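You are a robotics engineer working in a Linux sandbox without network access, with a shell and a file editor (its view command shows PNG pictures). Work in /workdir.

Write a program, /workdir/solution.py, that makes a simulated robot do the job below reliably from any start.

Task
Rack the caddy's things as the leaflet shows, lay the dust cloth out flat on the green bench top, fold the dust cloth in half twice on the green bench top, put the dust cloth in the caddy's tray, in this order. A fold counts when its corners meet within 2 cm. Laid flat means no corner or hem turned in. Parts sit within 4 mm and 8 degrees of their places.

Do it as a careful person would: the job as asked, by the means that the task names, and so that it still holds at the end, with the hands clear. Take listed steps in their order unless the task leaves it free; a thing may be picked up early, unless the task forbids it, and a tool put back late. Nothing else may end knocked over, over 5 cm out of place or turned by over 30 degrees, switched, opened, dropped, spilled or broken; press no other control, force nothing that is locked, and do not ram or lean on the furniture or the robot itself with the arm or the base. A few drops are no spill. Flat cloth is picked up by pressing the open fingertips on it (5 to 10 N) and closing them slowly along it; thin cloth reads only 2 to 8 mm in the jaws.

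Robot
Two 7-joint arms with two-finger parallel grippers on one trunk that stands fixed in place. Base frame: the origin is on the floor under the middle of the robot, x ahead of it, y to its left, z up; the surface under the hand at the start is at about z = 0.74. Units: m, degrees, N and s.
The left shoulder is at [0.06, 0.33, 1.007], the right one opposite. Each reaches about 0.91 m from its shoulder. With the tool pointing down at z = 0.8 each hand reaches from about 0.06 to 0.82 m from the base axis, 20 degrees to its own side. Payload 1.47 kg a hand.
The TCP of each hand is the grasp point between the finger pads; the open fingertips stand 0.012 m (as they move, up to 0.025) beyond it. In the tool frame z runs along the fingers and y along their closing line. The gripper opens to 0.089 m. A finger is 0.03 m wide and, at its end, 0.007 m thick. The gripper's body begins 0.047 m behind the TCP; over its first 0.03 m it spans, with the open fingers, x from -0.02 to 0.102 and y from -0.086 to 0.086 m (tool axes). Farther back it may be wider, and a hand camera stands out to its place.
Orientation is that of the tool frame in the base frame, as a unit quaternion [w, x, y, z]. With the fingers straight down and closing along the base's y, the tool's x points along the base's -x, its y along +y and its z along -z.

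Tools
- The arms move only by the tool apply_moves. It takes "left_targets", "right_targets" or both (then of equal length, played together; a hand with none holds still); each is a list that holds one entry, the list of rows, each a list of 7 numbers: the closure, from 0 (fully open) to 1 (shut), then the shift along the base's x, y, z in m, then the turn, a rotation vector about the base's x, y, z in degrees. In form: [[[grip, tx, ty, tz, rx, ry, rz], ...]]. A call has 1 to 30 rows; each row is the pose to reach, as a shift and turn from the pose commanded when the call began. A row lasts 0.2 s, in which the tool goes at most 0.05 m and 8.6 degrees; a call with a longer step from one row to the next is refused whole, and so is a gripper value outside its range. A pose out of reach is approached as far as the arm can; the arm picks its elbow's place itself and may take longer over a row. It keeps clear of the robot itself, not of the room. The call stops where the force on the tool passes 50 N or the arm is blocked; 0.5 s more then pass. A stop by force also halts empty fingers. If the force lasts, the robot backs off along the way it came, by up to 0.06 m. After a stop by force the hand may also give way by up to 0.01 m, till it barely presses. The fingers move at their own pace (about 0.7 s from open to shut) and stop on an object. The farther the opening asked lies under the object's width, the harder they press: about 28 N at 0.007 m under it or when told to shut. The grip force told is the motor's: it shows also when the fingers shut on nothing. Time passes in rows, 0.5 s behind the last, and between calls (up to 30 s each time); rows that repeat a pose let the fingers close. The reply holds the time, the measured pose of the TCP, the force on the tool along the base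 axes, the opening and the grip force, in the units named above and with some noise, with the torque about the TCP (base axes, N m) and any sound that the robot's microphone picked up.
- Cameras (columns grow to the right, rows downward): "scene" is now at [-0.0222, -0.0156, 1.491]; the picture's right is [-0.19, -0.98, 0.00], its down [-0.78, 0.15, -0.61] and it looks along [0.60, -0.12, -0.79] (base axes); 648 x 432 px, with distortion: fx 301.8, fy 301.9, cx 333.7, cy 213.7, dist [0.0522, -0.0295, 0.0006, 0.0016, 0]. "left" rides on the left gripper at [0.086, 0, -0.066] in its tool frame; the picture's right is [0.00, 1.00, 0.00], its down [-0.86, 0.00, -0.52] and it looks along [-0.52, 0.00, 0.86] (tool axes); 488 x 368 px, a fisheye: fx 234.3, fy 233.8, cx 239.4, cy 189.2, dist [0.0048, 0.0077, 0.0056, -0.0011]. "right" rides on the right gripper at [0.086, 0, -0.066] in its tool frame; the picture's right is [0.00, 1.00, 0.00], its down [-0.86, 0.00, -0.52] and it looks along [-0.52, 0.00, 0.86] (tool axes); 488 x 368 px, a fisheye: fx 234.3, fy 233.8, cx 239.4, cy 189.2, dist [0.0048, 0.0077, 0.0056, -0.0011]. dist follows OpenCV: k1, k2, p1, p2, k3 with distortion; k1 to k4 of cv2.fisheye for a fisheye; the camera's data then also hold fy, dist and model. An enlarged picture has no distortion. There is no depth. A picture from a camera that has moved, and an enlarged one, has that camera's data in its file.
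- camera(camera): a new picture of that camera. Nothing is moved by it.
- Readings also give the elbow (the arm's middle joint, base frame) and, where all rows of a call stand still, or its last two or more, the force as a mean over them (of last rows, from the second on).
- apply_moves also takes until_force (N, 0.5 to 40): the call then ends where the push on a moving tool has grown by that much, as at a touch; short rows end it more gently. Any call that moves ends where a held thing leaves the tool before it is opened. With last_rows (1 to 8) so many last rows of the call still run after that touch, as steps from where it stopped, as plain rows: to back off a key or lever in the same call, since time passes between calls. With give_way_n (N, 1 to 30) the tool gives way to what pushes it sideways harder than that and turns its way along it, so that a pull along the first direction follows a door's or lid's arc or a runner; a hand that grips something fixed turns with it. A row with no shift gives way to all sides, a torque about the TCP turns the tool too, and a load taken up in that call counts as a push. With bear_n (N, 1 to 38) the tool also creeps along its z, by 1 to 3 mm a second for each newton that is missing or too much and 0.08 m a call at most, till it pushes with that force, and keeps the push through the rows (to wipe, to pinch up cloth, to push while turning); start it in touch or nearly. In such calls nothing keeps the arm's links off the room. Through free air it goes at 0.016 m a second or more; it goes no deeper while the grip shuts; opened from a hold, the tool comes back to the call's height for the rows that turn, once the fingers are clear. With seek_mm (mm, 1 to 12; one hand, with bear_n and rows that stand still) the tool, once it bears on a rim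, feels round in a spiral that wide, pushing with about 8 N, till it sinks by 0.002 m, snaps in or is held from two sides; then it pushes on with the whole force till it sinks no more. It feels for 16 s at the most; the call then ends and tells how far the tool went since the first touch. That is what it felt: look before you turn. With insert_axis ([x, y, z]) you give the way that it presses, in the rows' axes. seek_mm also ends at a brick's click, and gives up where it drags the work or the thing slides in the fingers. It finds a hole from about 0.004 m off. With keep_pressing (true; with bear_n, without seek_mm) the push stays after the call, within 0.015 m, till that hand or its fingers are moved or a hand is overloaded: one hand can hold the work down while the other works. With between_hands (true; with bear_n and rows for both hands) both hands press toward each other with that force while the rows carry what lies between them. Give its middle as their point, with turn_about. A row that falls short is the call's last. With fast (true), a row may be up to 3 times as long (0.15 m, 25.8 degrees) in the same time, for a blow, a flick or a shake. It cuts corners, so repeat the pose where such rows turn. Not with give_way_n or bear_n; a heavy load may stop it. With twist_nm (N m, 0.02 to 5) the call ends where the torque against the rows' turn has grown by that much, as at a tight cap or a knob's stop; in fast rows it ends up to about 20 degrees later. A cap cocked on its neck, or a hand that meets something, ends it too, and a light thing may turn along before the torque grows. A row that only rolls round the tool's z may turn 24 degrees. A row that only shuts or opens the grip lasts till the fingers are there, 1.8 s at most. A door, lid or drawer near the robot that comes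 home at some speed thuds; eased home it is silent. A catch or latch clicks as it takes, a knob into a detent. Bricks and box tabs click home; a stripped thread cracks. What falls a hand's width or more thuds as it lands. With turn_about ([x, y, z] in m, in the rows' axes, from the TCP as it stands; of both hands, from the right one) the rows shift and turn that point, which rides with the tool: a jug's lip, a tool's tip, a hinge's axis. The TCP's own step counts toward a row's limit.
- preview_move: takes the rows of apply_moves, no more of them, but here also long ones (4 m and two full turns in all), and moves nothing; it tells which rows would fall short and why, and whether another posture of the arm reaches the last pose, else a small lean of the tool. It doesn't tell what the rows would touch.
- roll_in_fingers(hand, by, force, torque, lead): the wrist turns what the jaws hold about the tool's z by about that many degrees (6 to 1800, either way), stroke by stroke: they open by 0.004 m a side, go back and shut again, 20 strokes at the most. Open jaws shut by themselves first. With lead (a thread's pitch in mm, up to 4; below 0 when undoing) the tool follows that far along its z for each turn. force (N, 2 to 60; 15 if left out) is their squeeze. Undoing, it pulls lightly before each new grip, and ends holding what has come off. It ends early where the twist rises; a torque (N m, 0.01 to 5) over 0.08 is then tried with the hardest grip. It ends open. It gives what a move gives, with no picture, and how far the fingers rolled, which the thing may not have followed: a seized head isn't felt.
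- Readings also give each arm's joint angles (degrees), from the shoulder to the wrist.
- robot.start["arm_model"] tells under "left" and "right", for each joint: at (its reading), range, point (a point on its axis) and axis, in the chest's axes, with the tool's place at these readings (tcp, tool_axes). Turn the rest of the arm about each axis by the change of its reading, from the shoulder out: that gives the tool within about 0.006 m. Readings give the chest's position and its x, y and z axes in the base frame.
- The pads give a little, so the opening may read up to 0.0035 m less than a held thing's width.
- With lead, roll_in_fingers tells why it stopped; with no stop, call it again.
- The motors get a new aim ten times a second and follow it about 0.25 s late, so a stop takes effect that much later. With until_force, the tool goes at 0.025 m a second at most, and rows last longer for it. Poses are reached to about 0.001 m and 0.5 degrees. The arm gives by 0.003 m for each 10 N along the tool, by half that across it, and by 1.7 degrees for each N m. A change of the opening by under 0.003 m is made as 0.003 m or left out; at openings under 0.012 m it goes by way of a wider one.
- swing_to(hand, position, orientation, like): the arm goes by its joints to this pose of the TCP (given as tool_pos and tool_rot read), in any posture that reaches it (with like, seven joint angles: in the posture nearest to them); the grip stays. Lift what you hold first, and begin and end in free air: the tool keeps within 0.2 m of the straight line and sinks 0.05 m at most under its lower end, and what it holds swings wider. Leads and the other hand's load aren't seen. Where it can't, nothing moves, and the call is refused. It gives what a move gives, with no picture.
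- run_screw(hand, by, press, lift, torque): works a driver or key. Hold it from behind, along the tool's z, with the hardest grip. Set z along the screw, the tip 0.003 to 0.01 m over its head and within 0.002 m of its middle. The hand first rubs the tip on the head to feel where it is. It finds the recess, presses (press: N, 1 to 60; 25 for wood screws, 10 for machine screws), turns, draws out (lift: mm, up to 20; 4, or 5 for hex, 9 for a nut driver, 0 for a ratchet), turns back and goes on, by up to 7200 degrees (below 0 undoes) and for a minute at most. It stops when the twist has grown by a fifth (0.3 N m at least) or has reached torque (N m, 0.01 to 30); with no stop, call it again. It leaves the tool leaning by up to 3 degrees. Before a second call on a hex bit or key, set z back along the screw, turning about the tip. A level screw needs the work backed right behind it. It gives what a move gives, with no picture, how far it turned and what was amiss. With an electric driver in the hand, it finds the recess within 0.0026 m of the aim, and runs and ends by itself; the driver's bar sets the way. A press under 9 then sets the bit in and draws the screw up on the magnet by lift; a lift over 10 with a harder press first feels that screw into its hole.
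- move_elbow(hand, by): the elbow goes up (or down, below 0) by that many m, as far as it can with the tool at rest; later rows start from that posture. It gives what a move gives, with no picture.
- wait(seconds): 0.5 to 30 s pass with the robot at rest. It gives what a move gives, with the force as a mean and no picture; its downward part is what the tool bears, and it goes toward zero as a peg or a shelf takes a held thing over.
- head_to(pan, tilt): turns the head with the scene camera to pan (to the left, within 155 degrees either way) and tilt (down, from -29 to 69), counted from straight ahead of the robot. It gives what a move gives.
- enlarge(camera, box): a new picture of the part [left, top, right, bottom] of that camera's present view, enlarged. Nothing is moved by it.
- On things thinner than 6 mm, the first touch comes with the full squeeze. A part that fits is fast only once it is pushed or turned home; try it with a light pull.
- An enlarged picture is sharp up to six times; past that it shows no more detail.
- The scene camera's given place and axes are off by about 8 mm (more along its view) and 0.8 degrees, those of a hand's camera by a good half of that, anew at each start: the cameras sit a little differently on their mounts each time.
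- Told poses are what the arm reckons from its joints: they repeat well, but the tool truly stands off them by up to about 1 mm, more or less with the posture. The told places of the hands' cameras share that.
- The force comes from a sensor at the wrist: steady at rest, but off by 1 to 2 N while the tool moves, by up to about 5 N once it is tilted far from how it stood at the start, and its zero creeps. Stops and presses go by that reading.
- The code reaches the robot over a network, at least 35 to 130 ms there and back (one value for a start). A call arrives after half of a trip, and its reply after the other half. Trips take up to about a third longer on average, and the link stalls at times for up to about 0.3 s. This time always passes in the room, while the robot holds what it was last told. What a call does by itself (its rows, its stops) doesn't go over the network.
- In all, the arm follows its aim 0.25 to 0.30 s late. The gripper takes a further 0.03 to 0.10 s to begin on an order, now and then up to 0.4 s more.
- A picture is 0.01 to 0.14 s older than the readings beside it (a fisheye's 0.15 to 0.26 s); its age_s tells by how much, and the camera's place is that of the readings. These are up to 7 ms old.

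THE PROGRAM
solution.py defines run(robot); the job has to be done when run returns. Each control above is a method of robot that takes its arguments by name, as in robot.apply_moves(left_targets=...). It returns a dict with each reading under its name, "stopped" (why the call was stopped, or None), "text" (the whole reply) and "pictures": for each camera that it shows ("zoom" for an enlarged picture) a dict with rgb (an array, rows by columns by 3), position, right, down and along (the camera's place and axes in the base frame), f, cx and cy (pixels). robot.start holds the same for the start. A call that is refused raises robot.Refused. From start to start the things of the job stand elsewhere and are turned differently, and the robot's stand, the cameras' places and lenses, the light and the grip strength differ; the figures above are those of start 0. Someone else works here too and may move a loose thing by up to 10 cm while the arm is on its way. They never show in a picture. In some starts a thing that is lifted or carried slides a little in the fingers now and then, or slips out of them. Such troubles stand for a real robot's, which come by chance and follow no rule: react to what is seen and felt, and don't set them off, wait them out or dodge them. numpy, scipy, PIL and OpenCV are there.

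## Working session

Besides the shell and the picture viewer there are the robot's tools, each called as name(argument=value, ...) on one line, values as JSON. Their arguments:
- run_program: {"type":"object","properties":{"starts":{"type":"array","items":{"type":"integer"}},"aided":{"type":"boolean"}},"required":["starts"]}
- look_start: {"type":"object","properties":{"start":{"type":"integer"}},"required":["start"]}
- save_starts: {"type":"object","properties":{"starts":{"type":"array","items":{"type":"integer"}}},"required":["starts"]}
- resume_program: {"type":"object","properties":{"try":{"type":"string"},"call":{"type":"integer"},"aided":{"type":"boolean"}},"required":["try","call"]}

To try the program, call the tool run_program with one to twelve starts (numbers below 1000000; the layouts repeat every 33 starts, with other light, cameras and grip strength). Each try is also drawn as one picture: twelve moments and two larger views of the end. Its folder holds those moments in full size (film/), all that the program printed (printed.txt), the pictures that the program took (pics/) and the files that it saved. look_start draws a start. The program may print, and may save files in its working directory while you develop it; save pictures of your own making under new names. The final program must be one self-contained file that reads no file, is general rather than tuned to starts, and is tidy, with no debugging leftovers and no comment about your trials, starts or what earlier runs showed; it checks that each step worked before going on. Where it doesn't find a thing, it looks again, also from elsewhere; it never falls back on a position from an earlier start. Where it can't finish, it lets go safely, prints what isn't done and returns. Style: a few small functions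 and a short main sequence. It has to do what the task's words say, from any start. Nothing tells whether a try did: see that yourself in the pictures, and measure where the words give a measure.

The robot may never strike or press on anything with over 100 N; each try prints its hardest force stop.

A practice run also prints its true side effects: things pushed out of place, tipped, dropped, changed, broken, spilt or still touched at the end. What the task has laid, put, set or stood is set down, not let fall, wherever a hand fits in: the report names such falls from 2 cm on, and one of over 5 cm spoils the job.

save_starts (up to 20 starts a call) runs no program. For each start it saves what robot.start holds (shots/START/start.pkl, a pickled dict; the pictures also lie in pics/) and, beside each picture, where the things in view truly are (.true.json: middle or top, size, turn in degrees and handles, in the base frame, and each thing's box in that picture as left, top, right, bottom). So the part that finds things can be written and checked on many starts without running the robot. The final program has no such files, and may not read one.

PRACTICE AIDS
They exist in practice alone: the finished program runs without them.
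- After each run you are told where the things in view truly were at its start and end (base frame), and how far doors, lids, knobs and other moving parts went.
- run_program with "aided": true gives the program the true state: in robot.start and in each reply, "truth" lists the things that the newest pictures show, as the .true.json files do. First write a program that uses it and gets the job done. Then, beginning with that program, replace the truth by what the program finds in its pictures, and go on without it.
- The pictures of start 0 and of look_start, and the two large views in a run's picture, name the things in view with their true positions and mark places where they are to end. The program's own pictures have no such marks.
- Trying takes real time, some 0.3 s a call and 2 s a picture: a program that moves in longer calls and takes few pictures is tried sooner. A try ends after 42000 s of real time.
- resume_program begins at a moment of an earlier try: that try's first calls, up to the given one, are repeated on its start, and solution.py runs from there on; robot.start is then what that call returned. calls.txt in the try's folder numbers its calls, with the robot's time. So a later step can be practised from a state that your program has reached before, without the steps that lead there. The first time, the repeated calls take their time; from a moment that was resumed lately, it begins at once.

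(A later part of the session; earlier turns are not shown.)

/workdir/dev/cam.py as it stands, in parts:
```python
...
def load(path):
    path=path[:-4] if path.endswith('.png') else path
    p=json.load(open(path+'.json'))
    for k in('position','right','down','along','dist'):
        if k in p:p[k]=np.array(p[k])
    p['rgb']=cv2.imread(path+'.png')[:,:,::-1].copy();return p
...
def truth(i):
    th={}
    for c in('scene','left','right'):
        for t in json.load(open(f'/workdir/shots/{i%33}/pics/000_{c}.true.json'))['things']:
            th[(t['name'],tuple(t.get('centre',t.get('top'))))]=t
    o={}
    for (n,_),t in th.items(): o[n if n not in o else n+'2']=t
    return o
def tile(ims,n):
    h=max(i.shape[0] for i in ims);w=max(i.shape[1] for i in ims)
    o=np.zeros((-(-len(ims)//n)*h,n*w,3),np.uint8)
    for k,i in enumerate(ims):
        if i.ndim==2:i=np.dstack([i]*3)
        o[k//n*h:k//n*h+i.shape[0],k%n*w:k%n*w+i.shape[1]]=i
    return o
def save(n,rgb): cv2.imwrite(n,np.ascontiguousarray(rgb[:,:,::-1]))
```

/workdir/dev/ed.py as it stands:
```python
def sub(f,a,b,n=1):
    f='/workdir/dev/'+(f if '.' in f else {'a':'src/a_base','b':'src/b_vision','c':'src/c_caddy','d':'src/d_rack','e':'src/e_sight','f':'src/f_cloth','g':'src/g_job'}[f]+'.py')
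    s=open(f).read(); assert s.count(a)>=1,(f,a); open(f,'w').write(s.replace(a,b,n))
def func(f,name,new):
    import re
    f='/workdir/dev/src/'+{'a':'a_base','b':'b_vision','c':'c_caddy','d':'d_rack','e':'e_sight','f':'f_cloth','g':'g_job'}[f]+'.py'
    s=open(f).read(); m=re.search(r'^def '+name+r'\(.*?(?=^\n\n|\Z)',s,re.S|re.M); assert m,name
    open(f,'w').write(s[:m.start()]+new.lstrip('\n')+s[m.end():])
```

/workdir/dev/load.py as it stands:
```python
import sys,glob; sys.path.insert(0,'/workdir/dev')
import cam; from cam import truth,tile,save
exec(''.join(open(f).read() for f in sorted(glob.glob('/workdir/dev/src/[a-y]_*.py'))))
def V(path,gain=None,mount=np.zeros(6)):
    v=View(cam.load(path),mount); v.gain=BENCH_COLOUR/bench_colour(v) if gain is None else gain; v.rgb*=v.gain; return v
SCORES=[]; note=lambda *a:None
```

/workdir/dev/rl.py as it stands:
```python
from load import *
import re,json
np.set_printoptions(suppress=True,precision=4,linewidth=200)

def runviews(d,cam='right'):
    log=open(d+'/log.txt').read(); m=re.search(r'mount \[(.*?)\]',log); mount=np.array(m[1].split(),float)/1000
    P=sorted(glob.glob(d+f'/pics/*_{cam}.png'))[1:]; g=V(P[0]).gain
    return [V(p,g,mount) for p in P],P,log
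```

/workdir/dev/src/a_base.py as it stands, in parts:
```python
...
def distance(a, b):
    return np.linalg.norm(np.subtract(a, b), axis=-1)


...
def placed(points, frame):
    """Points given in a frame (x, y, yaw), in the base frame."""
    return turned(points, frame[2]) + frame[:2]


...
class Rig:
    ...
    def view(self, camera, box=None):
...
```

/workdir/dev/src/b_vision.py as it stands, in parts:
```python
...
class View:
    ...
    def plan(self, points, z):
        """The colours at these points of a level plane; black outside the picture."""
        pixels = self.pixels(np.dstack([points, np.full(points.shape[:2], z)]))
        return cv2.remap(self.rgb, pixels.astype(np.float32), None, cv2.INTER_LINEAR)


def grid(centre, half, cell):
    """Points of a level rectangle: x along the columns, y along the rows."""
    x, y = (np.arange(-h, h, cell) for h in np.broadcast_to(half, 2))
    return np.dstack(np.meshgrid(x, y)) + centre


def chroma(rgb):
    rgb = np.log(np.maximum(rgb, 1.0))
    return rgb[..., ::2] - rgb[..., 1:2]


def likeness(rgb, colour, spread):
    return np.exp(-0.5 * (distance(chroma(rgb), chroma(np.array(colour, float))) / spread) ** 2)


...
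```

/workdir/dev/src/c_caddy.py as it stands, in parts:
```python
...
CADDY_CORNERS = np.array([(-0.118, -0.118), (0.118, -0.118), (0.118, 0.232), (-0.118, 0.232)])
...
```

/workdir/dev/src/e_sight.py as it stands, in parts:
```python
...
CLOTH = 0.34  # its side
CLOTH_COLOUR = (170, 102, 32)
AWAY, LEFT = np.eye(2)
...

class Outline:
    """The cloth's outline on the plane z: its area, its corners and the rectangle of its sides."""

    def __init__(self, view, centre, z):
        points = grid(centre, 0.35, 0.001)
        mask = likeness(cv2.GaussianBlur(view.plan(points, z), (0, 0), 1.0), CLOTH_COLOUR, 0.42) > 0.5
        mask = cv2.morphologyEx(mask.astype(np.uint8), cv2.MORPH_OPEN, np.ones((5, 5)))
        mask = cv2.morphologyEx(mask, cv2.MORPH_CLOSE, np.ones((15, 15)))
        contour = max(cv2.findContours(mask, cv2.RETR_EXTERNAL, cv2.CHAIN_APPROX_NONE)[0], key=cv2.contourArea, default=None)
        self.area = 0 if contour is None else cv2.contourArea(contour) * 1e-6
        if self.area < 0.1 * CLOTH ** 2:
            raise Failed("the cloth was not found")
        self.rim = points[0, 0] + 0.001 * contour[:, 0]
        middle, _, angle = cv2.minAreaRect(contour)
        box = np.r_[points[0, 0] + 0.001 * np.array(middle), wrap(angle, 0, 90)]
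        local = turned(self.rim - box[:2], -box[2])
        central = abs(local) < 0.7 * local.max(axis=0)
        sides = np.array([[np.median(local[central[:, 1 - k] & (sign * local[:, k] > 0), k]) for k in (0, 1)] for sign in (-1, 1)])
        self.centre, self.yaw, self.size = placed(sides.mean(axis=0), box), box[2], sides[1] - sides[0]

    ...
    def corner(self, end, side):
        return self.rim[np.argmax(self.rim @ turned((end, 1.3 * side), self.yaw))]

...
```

View /tmp/a.png

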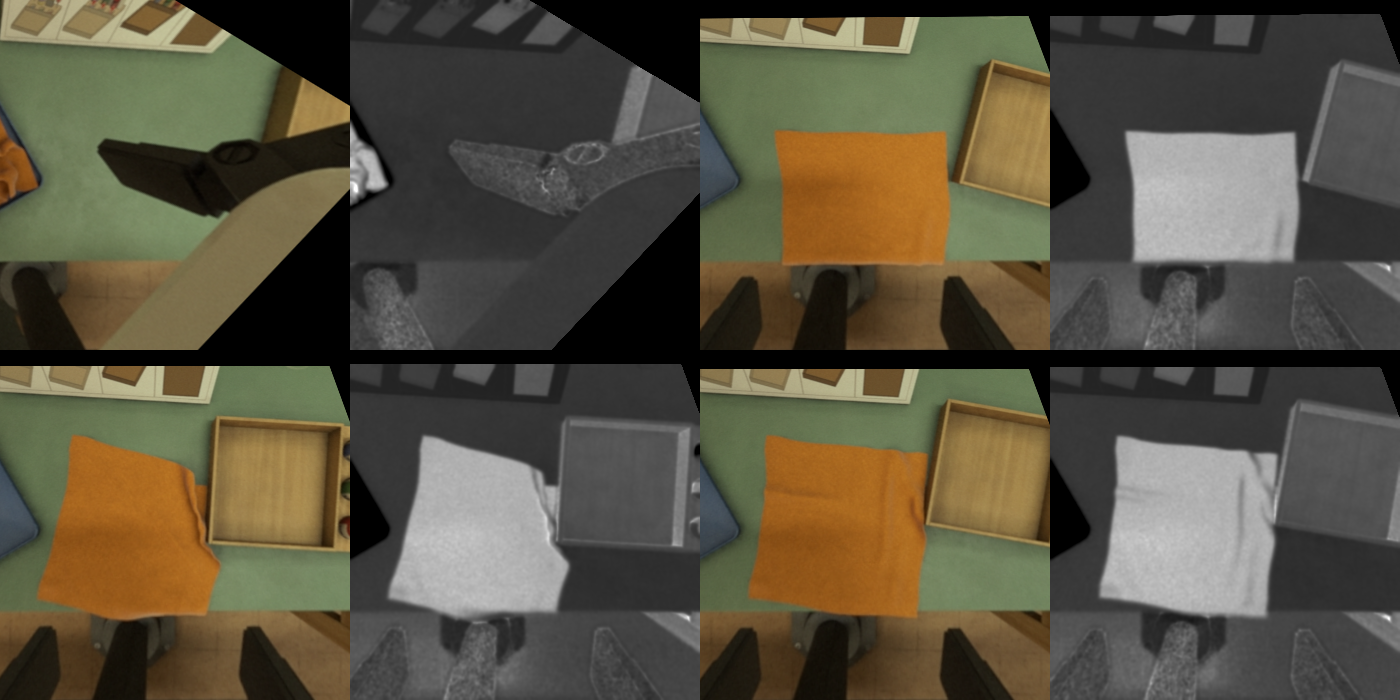

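```bash
cd /workdir/dev; cat > l.py <<'E'
from rl import *
import matplotlib
E
./py l.py 2>&1 | tail -1; cat > l.py <<'E'
from rl import *
out=[]
for d in sorted(glob.glob('/workdir/runs/02[57]_start*')):
    log=open(d+'/log.txt').read()
    mount=np.array(re.search(r'mount \[(.*?)\]',log)[1].split(),float)/1000
    g=V(sorted(glob.glob(d+'/pics/*_right.png'))[1]).gain
    Z=[(z,json.load(open(z[:-4]+'.json'))) for z in sorted(glob.glob(d+'/pics/*_zoom.png'))]
    Z=[(z,j) for z,j in Z if j['position'][2]<1.3]
    m=re.search(r'zone (\S+) (\S+)',log)
    if not m: continue
    e,y=float(m[1]),float(m[2])
    # first look at the spread cloth
    for z,j in Z[3:]:
        v=V(z,g,mount)
        try: o=Outline(v,(e+.17,y),.742)
        except Exception: continue
        if o.area>0.6*CLOTH**2: break
    else: continue
    P=grid((e+.17,y),0.35,0.002); p=cv2.GaussianBlur(v.plan(P,.742),(0,0),1); c=chroma(p)
    inner=distance(P,o.centre)<0.1
    cm=np.median(c[inner],axis=0); sd=np.percentile(distance(c[inner],cm),99)
    rest=(P[...,1]<y-.2)&(P[...,0]>e+.02)&(p.min(axis=2)>12)
    dd=distance(c,cm); k=np.argsort(dd[rest])[100]
    fl=(P[...,0]<e-.06)&(p.min(axis=2)>12); k2=np.argsort(dd[fl])[200]
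    print(d[-12:],'cloth',cm.round(2),np.median(p[inner],axis=0).round(),round(sd,2),'wood',c[rest][k].round(2),p[rest][k].round(),dd[rest][k].round(2),'floor',c[fl][k2].round(2),p[fl][k2].round(),dd[fl][k2].round(2))
E
./py l.py
```

```text
ModuleNotFoundError: No module named 'matplotlib'
/025_start14 cloth [ 0.51 -1.17] [160.  96.  30.] 0.09 wood [ 0.32 -1.46] [109.  80.  18.] 0.35 floor [ 0.21 -0.45] [24. 19. 12.] 0.78
/025_start16 cloth [ 0.49 -1.19] [165. 101.  31.] 0.11 wood [ 0.32 -0.84] [75. 54. 23.] 0.39 floor [ 0.35 -0.67] [70. 49. 25.] 0.54
/025_start26 cloth [ 0.52 -1.2 ] [146.  87.  26.] 0.11 wood [ 0.38 -0.88] [74. 51. 21.] 0.34 floor [ 0.38 -0.72] [55. 38. 18.] 0.5
/025_start29 cloth [ 0.52 -1.18] [177. 106.  32.] 0.11 wood [ 0.36 -0.92] [85. 60. 24.] 0.31 floor [ 0.37 -0.73] [68. 48. 23.] 0.48
/025_start38 cloth [ 0.5  -1.19] [168. 102.  31.] 0.13 wood [ 0.28 -0.86] [55. 42. 18.] 0.4 floor [ 0.3  -0.73] [66. 49. 24.] 0.5
/025_start40 cloth [ 0.5 -1.2] [155.  94.  29.] 0.11 wood [ 0.39 -1.02] [67. 46. 16.] 0.21 floor [ 0.36 -0.71] [57. 40. 19.] 0.51
/025_start44 cloth [ 0.52 -1.18] [155.  92.  28.] 0.1 wood [ 0.35 -0.86] [77. 55. 23.] 0.37 floor [ 0.36 -0.67] [63. 44. 23.] 0.53
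s/025_start5 cloth [ 0.5 -1.2] [141.  86.  26.] 0.12 wood [ 0.32 -0.84] [60. 44. 19.] 0.4 floor [ 0.34 -0.71] [49. 35. 17.] 0.52
/025_start55 cloth [ 0.5  -1.19] [151.  92.  28.] 0.11 wood [ 0.26 -0.97] [85. 65. 25.] 0.32 floor [ 0.36 -0.72] [59. 41. 20.] 0.49
/025_start59 cloth [ 0.52 -1.23] [161.  96.  28.] 0.13 wood [ 0.4  -0.95] [79. 53. 21.] 0.3 floor [ 0.37 -0.77] [62. 43. 20.] 0.48
/025_start65 cloth [ 0.51 -1.19] [162.  98.  30.] 0.12 wood [ 0.4  -1.01] [70. 47. 17.] 0.21 floor [ 0.31 -0.69] [37. 28. 14.] 0.53
s/025_start7 cloth [ 0.5  -1.16] [152.  92.  29.] 0.1 wood [ 0.36 -0.95] [67. 47. 18.] 0.25 floor [ 0.36 -0.67] [60. 42. 21.] 0.5
027_start108 cloth [ 0.5  -1.19] [159.  97.  29.] 0.12 wood [ 0.37 -0.9 ] [78. 54. 22.] 0.32 floor [ 0.35 -0.7 ] [64. 46. 23.] 0.52
027_start109 cloth [ 0.5  -1.18] [147.  89.  28.] 0.1 wood [ 0.29 -0.83] [66. 49. 22.] 0.41 floor [ 0.36 -0.68] [60. 42. 21.] 0.51
027_start111 cloth [ 0.51 -1.18] [152.  92.  28.] 0.1 wood [ 0.26 -0.93] [81. 62. 24.] 0.35 floor [ 0.33 -0.67] [58. 41. 21.] 0.54
027_start131 cloth [ 0.5  -1.16] [162.  98.  31.] 0.11 wood [ 0.34 -0.92] [70. 50. 20.] 0.29 floor [ 0.34 -0.65] [70. 49. 26.] 0.54
s/027_start2 cloth [ 0.51 -1.16] [177. 107.  34.] 0.11 wood [ 0.4  -0.85] [99. 66. 28.] 0.32 floor [ 0.36 -0.66] [69. 48. 25.] 0.52
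/027_start41 cloth [ 0.51 -1.23] [169. 101.  30.] 0.13 wood [ 0.42 -0.97] [81. 53. 20.] 0.28 floor [ 0.41 -0.77] [64. 42. 19.] 0.47
/027_start44 cloth [ 0.52 -1.16] [165.  98.  31.] 0.1 wood [ 0.29 -0.85] [71. 53. 23.] 0.38 floor [ 0.36 -0.66] [71. 49. 26.] 0.53
/027_start66 cloth [ 0.5  -1.16] [174. 105.  33.] 0.11 wood [ 0.29 -1.3 ] [103.  77.  21.] 0.25 floor [ 0.34 -0.63] [83. 59. 32.] 0.55
/027_start67 cloth [ 0.51 -1.15] [144.  86.  27.] 0.1 wood [ 0.29 -0.8 ] [62. 46. 21.] 0.41 floor [ 0.36 -0.69] [51. 36. 18.] 0.48
/027_start69 cloth [ 0.49 -1.18] [153.  93.  29.] 0.11 wood [ 0.31 -0.84] [65. 48. 20.] 0.38 floor [ 0.36 -0.7 ] [62. 43. 21.] 0.5
/027_start70 cloth [ 0.49 -1.18] [174. 107.  33.] 0.1 wood [ 0.33 -0.84] [88. 63. 27.] 0.37 floor [ 0.37 -0.69] [65. 45. 22.] 0.5
/027_start72 cloth [ 0.49 -1.19] [153.  94.  29.] 0.11 wood [ 0.29 -0.9 ] [60. 45. 18.] 0.35 floor [ 0.33 -0.69] [59. 43. 21.] 0.53
```

```bash
cd /workdir/dev; cat > l.py <<'E'
from rl import *
for i in range(33):
    T=truth(i); b=T['green bench top']; c=T["caddy's tray"]; k=T['dust cloth']
    f=np.r_[c['top'][:2],c['yaw']]; cc=placed(CADDY_CORNERS,f)
    C=np.array(k['own_corners'])
    hy=C[:,1].min()
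    y=min(hy-.215,np.clip(cc[:,1].max()+.2,-.05,0)); sh=max(cc[:,1].max()+.2-y,0)
    print(i,'bench',np.round(b['top'][:2],2),'yr',round(b['top'][1]-.525,3),'caddy',f.round(2),'ends',cc[:,1].min().round(2),cc[:,1].max().round(2),'heap',round(hy,2),'zone',round(y,3),'shift',round(sh,3),'margin',round(cc[:,1].min()-sh-b['top'][1]+.525,3))
print(list(T))
E
./py l.py
```

```text
0 bench [ 0.72 -0.12] yr -0.645 caddy [  0.53  -0.36 -97.  ] ends -0.51 -0.23 heap 0.08 zone -0.135 shift 0.103 margin 0.033
1 bench [0.72 0.03] yr -0.495 caddy [  0.6   -0.38 149.  ] ends -0.64 -0.22 heap 0.23 zone -0.016 shift 0.0 margin -0.143
2 bench [ 0.72 -0.12] yr -0.645 caddy [ 0.69 -0.42 84.  ] ends -0.55 -0.28 heap 0.01 zone -0.209 shift 0.13 margin -0.035
3 bench [0.72 0.08] yr -0.445 caddy [ 0.67 -0.38 66.  ] ends -0.53 -0.17 heap 0.24 zone 0.0 shift 0.027 margin -0.113
4 bench [ 0.72 -0.02] yr -0.545 caddy [  0.64  -0.2  165.  ] ends -0.46 -0.06 heap 0.13 zone -0.089 shift 0.23 margin -0.143
5 bench [0.67 0.03] yr -0.495 caddy [ 0.69 -0.44 68.  ] ends -0.59 -0.24 heap 0.29 zone -0.044 shift 0.0 margin -0.099
6 bench [ 0.67 -0.02] yr -0.545 caddy [   0.54   -0.42 -126.  ] ends -0.65 -0.25 heap 0.25 zone -0.05 shift 0 margin -0.106
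7 bench [ 0.67 -0.02] yr -0.545 caddy [   0.51   -0.35 -170.  ] ends -0.6 -0.21 heap 0.18 zone -0.032 shift 0.02 margin -0.073
8 bench [ 0.77 -0.02] yr -0.545 caddy [  0.61  -0.2  170.  ] ends -0.45 -0.06 heap 0.22 zone 0.0 shift 0.137 margin -0.041
9 bench [ 0.72 -0.07] yr -0.595 caddy [  0.56  -0.48 -14.  ] ends -0.62 -0.22 heap 0.13 zone -0.082 shift 0.058 margin -0.084
10 bench [ 0.72 -0.02] yr -0.545 caddy [  0.53  -0.44 -91.  ] ends -0.57 -0.32 heap 0.17 zone -0.05 shift 0 margin -0.021
11 bench [ 0.67 -0.02] yr -0.545 caddy [   0.52   -0.16 -128.  ] ends -0.4 0.01 heap 0.1 zone -0.11 shift 0.316 margin -0.166
12 bench [ 0.72 -0.12] yr -0.645 caddy [  0.59  -0.66 -27.  ] ends -0.82 -0.4 heap 0.06 zone -0.158 shift 0 margin -0.179
13 bench [ 0.82 -0.02] yr -0.545 caddy [   0.67   -0.36 -161.  ] ends -0.62 -0.21 heap 0.14 zone -0.073 shift 0.063 margin -0.136
14 bench [0.57 0.03] yr -0.495 caddy [ 0.56 -0.53  4.  ] ends -0.66 -0.29 heap 0.18 zone -0.05 shift 0 margin -0.161
15 bench [ 0.77 -0.12] yr -0.645 caddy [ 0.68 -0.47 91.  ] ends -0.59 -0.35 heap 0.09 zone -0.129 shift 0 margin 0.056
16 bench [ 0.72 -0.12] yr -0.645 caddy [   0.62   -0.46 -171.  ] ends -0.71 -0.33 heap 0.09 zone -0.127 shift 0.001 margin -0.065
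17 bench [ 0.82 -0.02] yr -0.545 caddy [ 0.64 -0.43 -5.  ] ends -0.56 -0.19 heap 0.24 zone 0.0 shift 0.013 margin -0.024
18 bench [0.82 0.03] yr -0.495 caddy [   0.62   -0.07 -178.  ] ends -0.31 0.05 heap 0.16 zone -0.057 shift 0.307 margin -0.12
19 bench [ 0.77 -0.02] yr -0.545 caddy [  0.55  -0.43 152.  ] ends -0.69 -0.27 heap 0.21 zone -0.05 shift 0 margin -0.141
20 bench [0.67 0.03] yr -0.495 caddy [ 0.71 -0.39 88.  ] ends -0.51 -0.26 heap 0.26 zone -0.05 shift 0 margin -0.015
21 bench [ 0.77 -0.02] yr -0.545 caddy [  0.66  -0.54 -58.  ] ends -0.7 -0.32 heap 0.22 zone -0.05 shift 0 margin -0.158
22 bench [ 0.77 -0.02] yr -0.545 caddy [  0.56  -0.54 -36.  ] ends -0.71 -0.29 heap 0.14 zone -0.08 shift 0 margin -0.163
23 bench [ 0.77 -0.12] yr -0.645 caddy [  0.68  -0.44 -20.  ] ends -0.59 -0.18 heap 0.04 zone -0.18 shift 0.201 margin -0.145
24 bench [ 0.77 -0.12] yr -0.645 caddy [  0.6   -0.64 -31.  ] ends -0.8 -0.38 heap 0.15 zone -0.065 shift 0 margin -0.157
25 bench [0.82 0.03] yr -0.495 caddy [  0.67  -0.28 171.  ] ends -0.53 -0.15 heap 0.3 zone 0.0 shift 0.053 margin -0.088
26 bench [0.72 0.03] yr -0.495 caddy [  0.57  -0.17 -86.  ] ends -0.3 -0.04 heap 0.17 zone -0.047 shift 0.208 margin -0.012
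27 bench [ 0.67 -0.02] yr -0.545 caddy [  0.58  -0.33 150.  ] ends -0.59 -0.17 heap 0.2 zone -0.015 shift 0.045 margin -0.091
28 bench [0.72 0.08] yr -0.445 caddy [ 0.62 -0.49 11.  ] ends -0.63 -0.24 heap 0.32 zone -0.043 shift 0.0 margin -0.186
29 bench [0.82 0.03] yr -0.495 caddy [  0.67  -0.42 -54.  ] ends -0.58 -0.18 heap 0.24 zone 0.0 shift 0.017 margin -0.102
30 bench [0.67 0.03] yr -0.495 caddy [ 0.72 -0.49 41.  ] ends -0.65 -0.23 heap 0.15 zone -0.061 shift 0.027 margin -0.185
31 bench [0.77 0.03] yr -0.495 caddy [   0.63   -0.07 -149.  ] ends -0.33 0.09 heap 0.2 zone -0.015 shift 0.307 margin -0.142
32 bench [ 0.67 -0.12] yr -0.645 caddy [   0.56   -0.42 -164.  ] ends -0.67 -0.27 heap 0.08 zone -0.13 shift 0.061 margin -0.086
['blue tester pot', 'green tester pot', 'red tester pot', 'roller sleeve', 'roller sleeve2', 'yellow edging tape', 'purple edging tape', 'sanding sponge', 'dust cloth', 'green bench top', "caddy's tray", 'cloth tray', 'paint caddy', 'leaflet']
```

```bash
cd /workdir/dev; cat > l.py <<'E'
from rl import *
ims=[]
for i in (4,11,12,18,23,30,31,14,28):
    v=V(f'/workdir/shots/{i}/pics/000_scene.png'); P=grid((0.65,-0.25),(0.45,0.85),0.004); im=v.plan(P,.74).clip(0,255).astype(np.uint8)
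    for y in (-.6,-.7,-.8,-.9): im[abs(P[...,1]-y)<.002]=(255,0,0)
    im=im.transpose(1,0,2)[::-1,::-1].copy(); cv2.putText(im,str(i),(3,14),0,.5,(255,255,0),1); ims.append(im)
save('/tmp/a.png',tile(ims,3))
E
./py l.py
```

```text
(no output)
```

View /tmp/a.png

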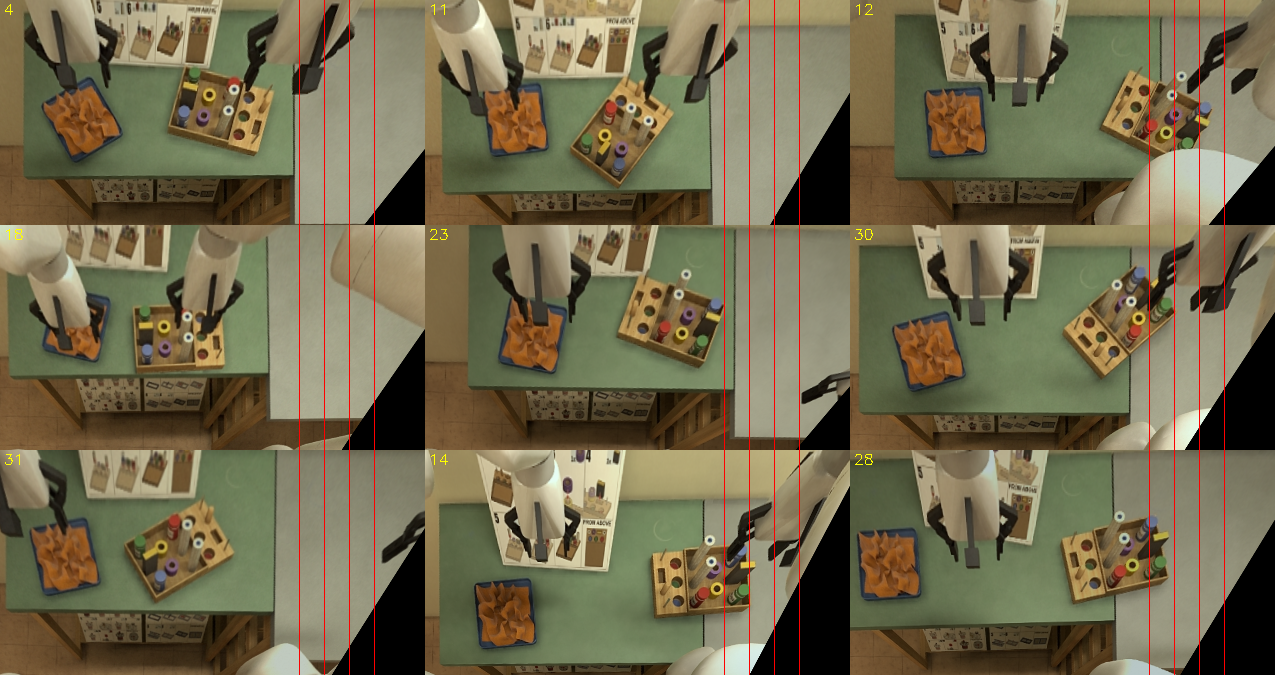

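```bash
cd /workdir/dev; cp src/e_sight.py /tmp/e_old.py; cat > l.py <<'E'
from ed import *
sub('e','''class Outline:''','''def cloth_mask(rgb):
    """Wood in the shade is nearly as orange as the cloth, so only what adjoins its full colour counts."""
    red, blue = (chroma(cv2.GaussianBlur(rgb, (0, 0), 2.0)) - chroma(CLOTH_COLOUR)).transpose(2, 0, 1)
    core = cv2.morphologyEx(np.uint8((red > -0.07) & (blue < 0.12)), cv2.MORPH_OPEN, np.ones((7, 7)))
    mask = cv2.dilate(core, np.ones((15, 15))) & (likeness(cv2.GaussianBlur(rgb, (0, 0), 1.0), CLOTH_COLOUR, 0.42) > 0.5)
    return cv2.morphologyEx(cv2.morphologyEx(mask, cv2.MORPH_OPEN, np.ones((5, 5))), cv2.MORPH_CLOSE, np.ones((15, 15)))


class Outline:''')
sub('e','''        mask = likeness(cv2.GaussianBlur(view.plan(points, z), (0, 0), 1.0), CLOTH_COLOUR, 0.42) > 0.5
        mask = cv2.morphologyEx(mask.astype(np.uint8), cv2.MORPH_OPEN, np.ones((5, 5)))
        mask = cv2.morphologyEx(mask, cv2.MORPH_CLOSE, np.ones((15, 15)))
''','''        mask = cloth_mask(view.plan(points, z))
''')
sub('e','CLOTH_COLOUR = (170, 102, 32)','CLOTH_COLOUR = np.array([170, 102, 32])')
E
./py l.py; cat > l.py <<'E'
from rl import *
New=Outline; exec(open('/tmp/e_old.py').read()); Old=Outline; exec(open('/workdir/dev/src/e_sight.py').read())
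import sys
def cmp(v,c,z,tag):
    try: o=Old(v,c,z)
    except Failed: return
    try: n=New(v,c,z)
    except Failed: print(tag,'new fails',round(o.area,3)); return
    d=max(distance(o.corner(a,b),n.corner(a,b)) for a in(-1,1) for b in(-1,1)); dy=n.rim[:,1].min()-o.rim[:,1].min()
    if d>0.002 or abs(dy)>.002: print(tag,round(d*1000),round(dy*1000),round(o.area/CLOTH**2,2),round(n.area/CLOTH**2,2))
for d in sorted(glob.glob('/workdir/runs/02[457]_start*')):
    log=open(d+'/log.txt').read()
    mount=np.array(re.search(r'mount \[(.*?)\]',log)[1].split(),float)/1000
    g=V(sorted(glob.glob(d+'/pics/*_right.png'))[1]).gain
    Z=[(z,json.load(open(z[:-4]+'.json'))) for z in sorted(glob.glob(d+'/pics/*_zoom.png'))]
    for z,j in Z:
        if j['position'][2]>1.3: continue
        c=np.array(j['position'][:2])+np.array(j['along'][:2])/-j['along'][2]*(j['position'][2]-.74)*.6
        cmp(V(z,g,mount),c,.745,z[14:])
    S=sorted(glob.glob(d+'/pics/*_scene.png')); g=V(S[1]).gain
    cmp(V(S[3],g),(.62,.25),.76,S[3][14:])
E
./py l.py 2>&1 | tail -50
```

```text
027_start41/pics/290_zoom.png 94 44 0.29 0.23
027_start41/pics/156_scene.png 55 14 0.32 0.19
027_start44/pics/189_zoom.png 29 0 0.22 0.17
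027_start44/pics/191_zoom.png 28 0 0.22 0.21
027_start44/pics/193_zoom.png 15 0 0.38 0.37
027_start44/pics/217_zoom.png 69 5 0.73 0.63
027_start44/pics/229_zoom.png 4 0 0.95 0.95
027_start44/pics/291_zoom.png 169 75 0.24 0.2
027_start44/pics/305_zoom.png 197 78 0.25 0.21
027_start44/pics/160_scene.png 51 1 0.33 0.21
027_start66/pics/188_zoom.png 52 0 0.24 0.19
027_start66/pics/190_zoom.png 17 0 0.24 0.22
027_start66/pics/192_zoom.png 15 0 0.39 0.37
027_start66/pics/216_zoom.png 3 0 0.73 0.73
027_start66/pics/228_zoom.png 5 0 0.94 0.94
027_start66/pics/267_zoom.png 6 0 0.22 0.21
027_start66/pics/275_zoom.png 5 0 0.22 0.22
027_start66/pics/291_zoom.png 98 78 0.22 0.16
027_start66/pics/304_zoom.png 99 79 0.22 0.17
027_start66/pics/175_scene.png 148 53 0.34 0.11
027_start67/pics/128_zoom.png new fails 0.02
027_start67/pics/130_zoom.png new fails 0.021
027_start67/pics/132_zoom.png 16 0 0.39 0.35
027_start67/pics/157_zoom.png 2 0 0.72 0.72
027_start67/pics/170_zoom.png 6 0 0.95 0.94
027_start67/pics/126_scene.png 76 5 0.34 0.18
027_start69/pics/195_zoom.png new fails 0.02
027_start69/pics/197_zoom.png 49 0 0.17 0.12
027_start69/pics/199_zoom.png 14 0 0.39 0.35
027_start69/pics/223_zoom.png 124 0 0.73 0.6
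027_start69/pics/235_zoom.png 179 50 0.95 0.59
027_start69/pics/273_zoom.png 9 4 0.22 0.21
027_start69/pics/297_zoom.png 83 67 0.24 0.18
027_start69/pics/314_zoom.png 28 2 0.21 0.21
027_start69/pics/182_scene.png 158 46 0.32 0.1
027_start70/pics/171_zoom.png new fails 0.014
027_start70/pics/173_zoom.png new fails 0.014
027_start70/pics/176_zoom.png 14 0 0.39 0.37
027_start70/pics/200_zoom.png 205 158 0.76 0.72
027_start70/pics/212_zoom.png 29 0 0.83 0.81
027_start70/pics/224_zoom.png 215 201 0.95 0.91
027_start70/pics/156_scene.png 74 18 0.34 0.19
027_start72/pics/190_zoom.png 13 0 0.39 0.36
027_start72/pics/214_zoom.png 17 7 0.72 0.68
027_start72/pics/226_zoom.png 20 0 0.95 0.9
027_start72/pics/265_zoom.png 4 0 0.21 0.21
027_start72/pics/273_zoom.png 18 0 0.21 0.21
027_start72/pics/289_zoom.png 79 66 0.27 0.22
027_start72/pics/302_zoom.png 75 64 0.27 0.22
027_start72/pics/184_scene.png 51 6 0.35 0.22
```

```bash
cd /workdir/dev; cat > l.py <<'E'
import glob,re
seen=set(); n=0
for d in sorted(glob.glob('/workdir/runs/0[12]*_start*'),reverse=True):
    s=d.split('start')[1]
    try: L=open(d+'/log.txt').read().split('\n')
    except: continue
    if not any(l.startswith('carried') for l in L) or s in seen or int(d[14:17])<18: continue
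    seen.add(s); k=0
    for i,l in enumerate(L):
        if l.startswith('take'): k+=1; name=' '.join(l.split('room')[0].split()[1:])
        if l.startswith('LOST') or l.startswith('PUT BACK') or l.startswith('NOT WH'):
            nxt=next((m for m in L[i:] if 'cerr' in m),'')
            prev=next((m for m in L[i::-1] if m.startswith('STOPPED')),'')
            key={'yellow tape':'ye','purple tape':'pu','sponge':'sa','sleeve':'ro'}.get(name,name[:2])
            print(d[14:],k,name,l[:8],re.findall(key+r'\(.*?\)\S*',nxt),re.findall(r'\S+T\d+',nxt),prev[8:26])
print(len(seen))
E
./py l.py
```

```text
027_start69 6 blue pot LOST ['bl(43,-17)'] [] stopped in row 7 (
027_start67 5 sleeve LOST ['ro(88,202)', 'ro(-6,162)T36'] ['ro(-6,162)T36', 'sa(30,205)T4'] stopped in row 10 
027_start66 8 red pot LOST ['re(-73,72)'] [] stopped in row 5 (
027_start111 6 blue pot LOST ['bl(-1,78)'] [] stopped in row 15 
025_start59 3 sponge PUT BACK ['sa(2,-74)'] [] 
025_start59 8 green pot LOST ['gr(-23,2)'] [] stopped in row 15 
025_start14 1 yellow tape LOST ['ye(-41,0)'] [] stopped in row 5 (
023_start52 4 sleeve LOST ['ro(0,72)', 'ro(80,89)'] [] stopped in row 5 (
023_start28 8 red pot LOST ['re(-48,71)'] [] stopped in row 5 (
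021_start9 4 sleeve LOST ['ro(0,72)', 'ro(70,80)'] [] stopped in row 7 (
021_start51 8 red pot NOT WHER ['re(-74,73)'] [] 
021_start51 9 red pot NOT WHER ['re(-74,73)'] [] 
021_start51 10 red pot NOT WHER ['re(-74,73)'] [] 
021_start51 11 red pot NOT WHER ['re(-74,73)'] [] 
021_start51 12 red pot NOT WHER ['re(-74,73)'] [] 
021_start51 13 red pot NOT WHER ['re(-74,73)'] [] 
021_start0 6 blue pot NOT WHER ['bl(73,-74)'] [] 
021_start0 8 green pot LOST ['gr(-72,-65)'] [] stopped in row 5 (
021_start0 9 green pot NOT WHER ['gr(-72,-65)'] [] stopped in row 5 (
018_start163 3 sponge PUT BACK ['sa(-2,-64)'] [] 
018_start143 6 blue pot PUT BACK ['bl(66,-73)T90'] ['bl(66,-73)T90'] 
018_start137 6 blue pot PUT BACK ['bl(76,-74)'] [] stopped in row 8 (
018_start125 1 yellow tape LOST ['ye(-56,45)T90'] ['ye(-56,45)T90'] stopped in row 11 
50
```

```bash
cd /workdir/dev; cat > l.py <<'E'
from rl import *
ims=[]
for s,n in ((69,235),(66,291),(69,195),(44,291)):
    d=f'/workdir/runs/027_start{s}'; log=open(d+'/log.txt').read()
    mount=np.array(re.search(r'mount \[(.*?)\]',log)[1].split(),float)/1000
    g=V(sorted(glob.glob(d+'/pics/*_right.png'))[1]).gain
    z=d+f'/pics/{n}_zoom.png'; j=json.load(open(z[:-4]+'.json'))
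    c=np.array(j['position'][:2])+np.array(j['along'][:2])/-j['along'][2]*(j['position'][2]-.74)*.6
    p=V(z,g,mount).plan(grid(c,.3,.002),.745); ch=chroma(cv2.GaussianBlur(p,(0,0),1))-chroma(CLOTH_COLOUR)
    ims+=[np.clip(x,0,255).astype(np.uint8).swapaxes(0,1)[::-1,::-1] for x in (p,128+ch[...,0]*600,128+ch[...,1]*300)]
save('/tmp/a.png',tile(ims,6))
E
./py l.py
```

```text
(no output)
```

View /tmp/a.png

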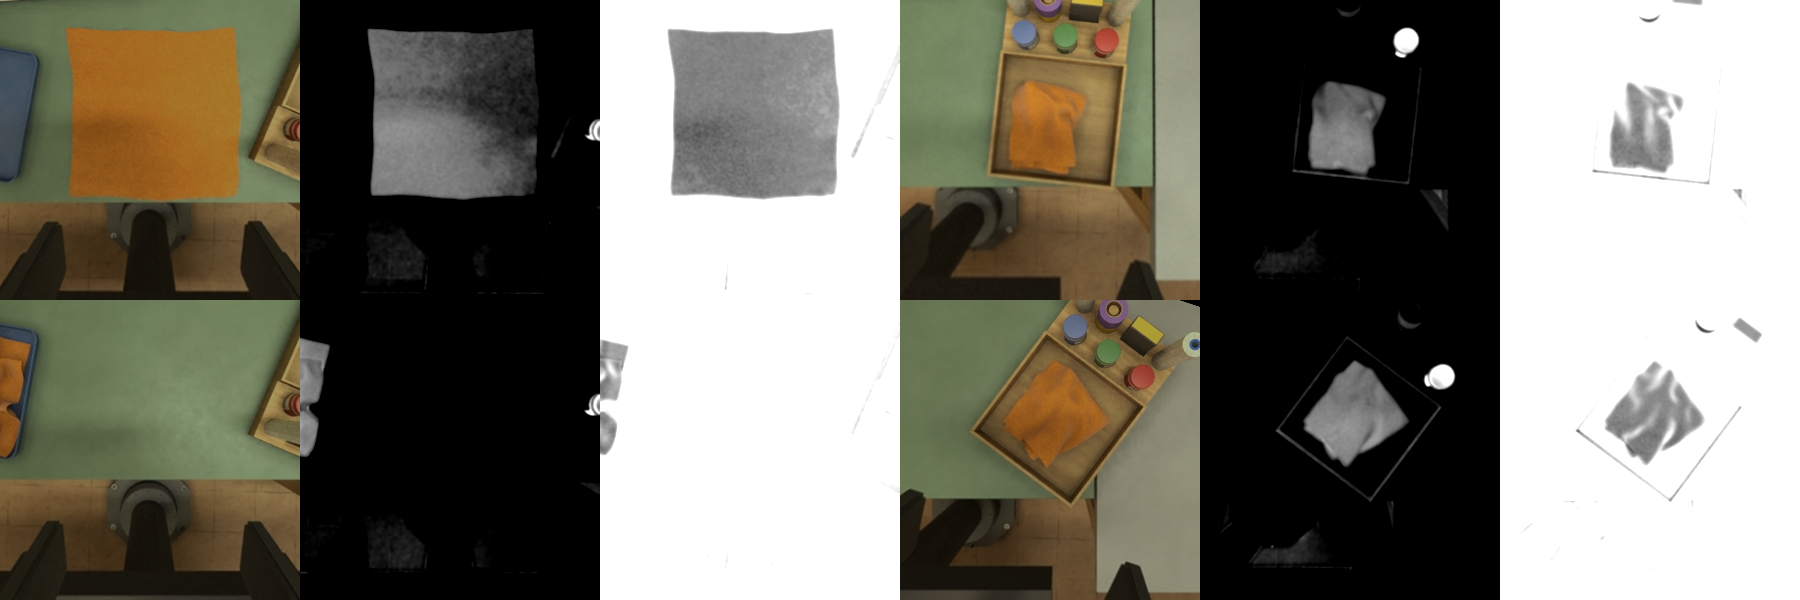

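```bash
cd /workdir/dev; cp /tmp/e_old.py src/e_sight.py; ./py br.py 027 | cut -c1-200; for d in ../runs/02[57]_start*; do grep -m1 "^zone" $d/log.txt | awk '{printf "%s ", $3*1000}'; grep -A1 -m1 "^seen" $d/log.txt | tail -1 | cut -c9-90; done | python3 -c "
import sys,json,numpy as np
A=[]
for l in sys.stdin:
    y,r=l.split(' ',1); A.append(np.array(json.loads(r[:r.index(']]')+2]))-[0,float(y),0])
print(np.mean(A,0).round(),np.std(A,0).round(),np.min(A,0),np.max(A,0))"
```

```text
== 2(2) 0 take8 ins10 lay d85 d11 
  strip [  -8 -197] [13,-29 3,7 | -27,-365 3,4] 
  F[13,-30: 3,7 -9,-5 2,-5]=17 170x160 P[-17,-33: 2,8 -9,1 1,0,z10]=14 169x164 lay-95/-20/-90 I[75,-79: -2,-10 6,-9 -1,-5]=11 o.24 H=11 o.25
== 66(0) 0 take9 ins8 ~ !LOST lay d80 d13 
  strip [  -7 -108] [10,54 1,12 | -23,-277 0,3] 
  F[7,53: 1,12 5,1 14,7]=16 161x154 P[-27,50: 2,12 5,3 14,11]=18 163x156 lay-6/-15/0 I[-74,-102: -7,-5 -4,5 -12,13]=19 o.2 H=19 o.2
== 67(1) 0 take5 ins4 ~ !LOST !RACKING FAILED the sleeve was not found lay d84 d14 
  strip [-10   4] [8,166 3,8 | -26,-167 0,2] 
  F[7,166: 3,8 -2,1 2,7]=9 169x160 P[-19,163: 2,8 -2,2 2,9]=10 170x160 lay-30/-4/-90 !stopped in row 2 (right hand): the force on the tool passed its limit  !FAILED stopped in row 2 (right hand): the 
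== 69(3) 0 take9 ins9 ~ !LOST lay d83 d13 
  strip [-9 18] [12,182 3,9 | -27,-149 -1,2] 
  F[7,181: 2,9 1,-2 7,8]=14 164x156 P[-25,178: 2,9 0,0 6,11]=13 166x155 lay-113/-6/-90 I[93,-67: -1,-14 -4,-5 -7,-15]=17 o.23 H=17 o.23
== 70(4) 0 take8 ins9 lay d90 d51 d15 !stopped in row 16 (right hand): the force on the tool passed its limit !FAILED stopped in row 16 (right hand): the force on the tool passed it
== 72(6) 0 take10 ins8 lay d85 d12 
  strip [-10 -32] [9,131 1,11 | -31,-202 3,4] 
  F[6,134: 1,11 -5,1 3,-2]=14 169x146 P[-22,132: 0,11 -6,1 2,-3]=16 169x145 lay-33/-11/0 I[-80,-82: -9,-2 0,-5 4,2]=15 o.25 H=15 o.25
== 108(9) 1 take8 ins10 lay d79 d12 
  strip [ -7 -61] [15,102 3,13 | -21,-229 -2,5] 
  F[13,107: 3,13 -4,-4 0,-3]=19 171x155 P[-18,106: 3,12 -5,-4 0,-2]=18 172x154 lay-12/-21/90 I[-77,71: 2,12 -4,-4 -2,1]=17 o.24 H=18 o.24
== 109(10) 1 take8 ins11 lay d88 d12 
  strip [-10 -32] [9,133 6,10 | -32,-201 3,6] 
  F[6,135: 5,10 -7,0 2,2]=16 172x149 P[-17,134: 5,10 -7,0 6,9]=16 172x152 lay-1/-14/0 I[-73,-72,z11: -9,7 -2,-3 -13,10]=17 o.23 H=18 o.23
== 111(12) 1 take9 ins9 ~ !LOST lay d83 d11 
  strip [  -7 -135] [14,29 2,9 | -30,-305 1,4] 
  F[11,30: 2,8 -7,4 -1,3]=10 168x166 P[-17,29: 2,8 -7,5 -2,2]=10 168x166 lay-26/-34/90 I[-81,77: 2,8 -7,7 -4,2]=10 o.27 H=11 o.27
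== 131(32) 1 take8 ins8 lay d80 d13 
  strip [  -9 -121] [10,43 1,9 | -29,-287 1,0] 
  F[5,42: 1,9 -3,-2 6,8]=14 166x158 P[-21,42: 1,9 -3,0 6,12]=15 168x160 lay-71/-16/0 I[-69,-81: -8,-2 -6,-1 -14,7]=16 o.23 H=15 o.23
== 41(8) 1 take8 ins9 lay d79 d11 
  strip [-8 14] [12,181 2,9 | -29,-152 1,3] 
  F[1,181: 3,10 -9,-1 -4,0]=17 171x160 P[-15,182: 2,9 -6,7 -5,-5]=18 171x157 lay-9/0/-90 I[73,-79: -1,-7 3,-10 7,6]=18 o.25 H=18 o.25
== 44(11) 1 take8 ins10 lay d84 d13 
  strip [-11 -97] [7,64 0,10 | -27,-267 0,2] 
  F[3,64: 0,10 0,3 9,11]=15 164x159 P[-22,63: 0,10 0,5 9,14]=17 166x160 lay-37/-18/0 I[-66,-81: -9,-3 -8,4 -18,10]=21 o.23 H=22 o.23
[[ 260.  161.    1.]
 [ -13.  149.  -71.]
 [ -19. -175.  -71.]
 [ 256. -179.    1.]] [[3. 7. 0.]
 [1. 4. 3.]
 [6. 4. 6.]
 [4. 7. 1.]] [[ 252.  140.    1.]
 [ -16.  138.  -82.]
 [ -26. -183.  -86.]
 [ 241. -200.    1.]] [[ 264.  176.    1.]
 [  -9.  157.  -68.]
 [   6. -165.  -58.]
 [ 261. -165.    3.]]
```

```bash
cd /workdir/dev; grep -n "^take\|^gripped\|NOT\|^survey" ../runs/027_start72/log.txt | cut -c1-170 | sed -n 1,16p; cat > l.py <<'E'
from rl import *
ims=[]
for d in sorted(glob.glob('/workdir/runs/027_start*')):
    Z=[(z,json.load(open(z[:-4]+'.json'))) for z in sorted(glob.glob(d+'/pics/*_zoom.png'))]
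    Z=[z for z,j in Z if j['position'][2]>1.3]
    if not Z: continue
    im=cv2.imread(Z[0]); im=cv2.resize(im,(450,300)); cv2.putText(im,d.split('start')[1],(3,14),0,.5,(0,255,255),1); ims.append(im)
cv2.imwrite('/tmp/a.png',tile(ims,4))
E
./py l.py
```

```text
4:survey t 24.4 racked 0 loose 8 ye?:0.82/0.71 pu?:0.85/1.0 sp?:0.8/1.0 sl?:0.83/1.0 sl?:0.74/1.0 bl?:0.85/1.0 gr?:0.81/1.0 re?:0.78/1.0
10:survey t 40.4 racked 0 loose 8 ye?:0.82/0.71 pu?:0.84/1.0 sp?:0.81/1.0 sl?:0.83/1.0 sl?:0.75/1.0 bl?:0.85/1.0 gr?:0.81/1.0 re?:0.79/1.0
12:take yellow tape room 0.005 yaw -106.5317
14:gripped t=49.2 r:[0.5386, -0.3877, 0.7552] [130.0, 0.0, -0.0] F[0.1, 0.0, 0.1] T[-0.02, 0.03, 0.0] w0.0464 g19.0 
22:survey t 67.1 racked 1 loose 7 ye:0.82/0.94 ye:0.69/0.79 pu?:0.85/1.0 sp?:0.81/1.0 sl?:0.84/1.0 sl?:0.76/1.0 bl?:0.86/1.0 gr?:0.82/1.0 re?:0.8/1.0
24:take purple tape room 0.005 yaw -116.501
26:gripped t=75.6 r:[0.4936, -0.4554, 0.755] [120.0, 0.0, 0.0] F[0.2, 0.3, 0.1] T[-0.07, 0.02, -0.01] w0.048 g18.9 
34:survey t 93.8 racked 2 loose 6 pu:0.85/1.0 pu:0.86/1.0 sp?:0.8/1.0 sl?:0.83/1.0 sl?:0.75/1.0 bl?:0.85/1.0 gr?:0.81/1.0 re?:0.78/1.0
36:take sponge room 0.0207 yaw 90.1618
38:gripped t=104.0 r:[0.456, -0.3798, 0.8062] [-33.0, 0.0, -0.0] F[0.0, 0.3, -0.1] T[-0.07, 0.0, -0.01] w0.0179 g17.2 
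46:survey t 119.9 racked 3 loose 5 sp:0.84/1.0 pu:0.85/1.0 sp:0.74/1.0 sl?:0.83/1.0 sl?:0.74/1.0 bl?:0.84/1.0 gr?:0.8/1.0 re?:0.78/1.0
48:take sleeve room 0.0349 yaw 178.4828
50:gripped t=126.2 r:[0.5761, -0.4627, 0.8316] [55.0, 0.0, 0.0] F[-0.2, 0.2, 0.1] T[-0.06, -0.03, 0.0] w0.026 g0.1 
52:survey t 129.4 racked 3 loose 5 sl:0.84/1.0 pu:0.86/1.0 sp:0.75/1.0 sl?:0.83/1.0 sl?:0.75/1.0 bl?:0.85/1.0 gr?:0.81/1.0 re?:0.79/1.0
54:take sleeve room 0.0353 yaw 178.5102
56:gripped t=137.5 r:[0.578, -0.4602, 0.8316] [55.0, 0.0, 0.0] F[0.4, 0.1, 1.0] T[-0.04, 0.0, -0.01] w0.0231 g16.8 
```

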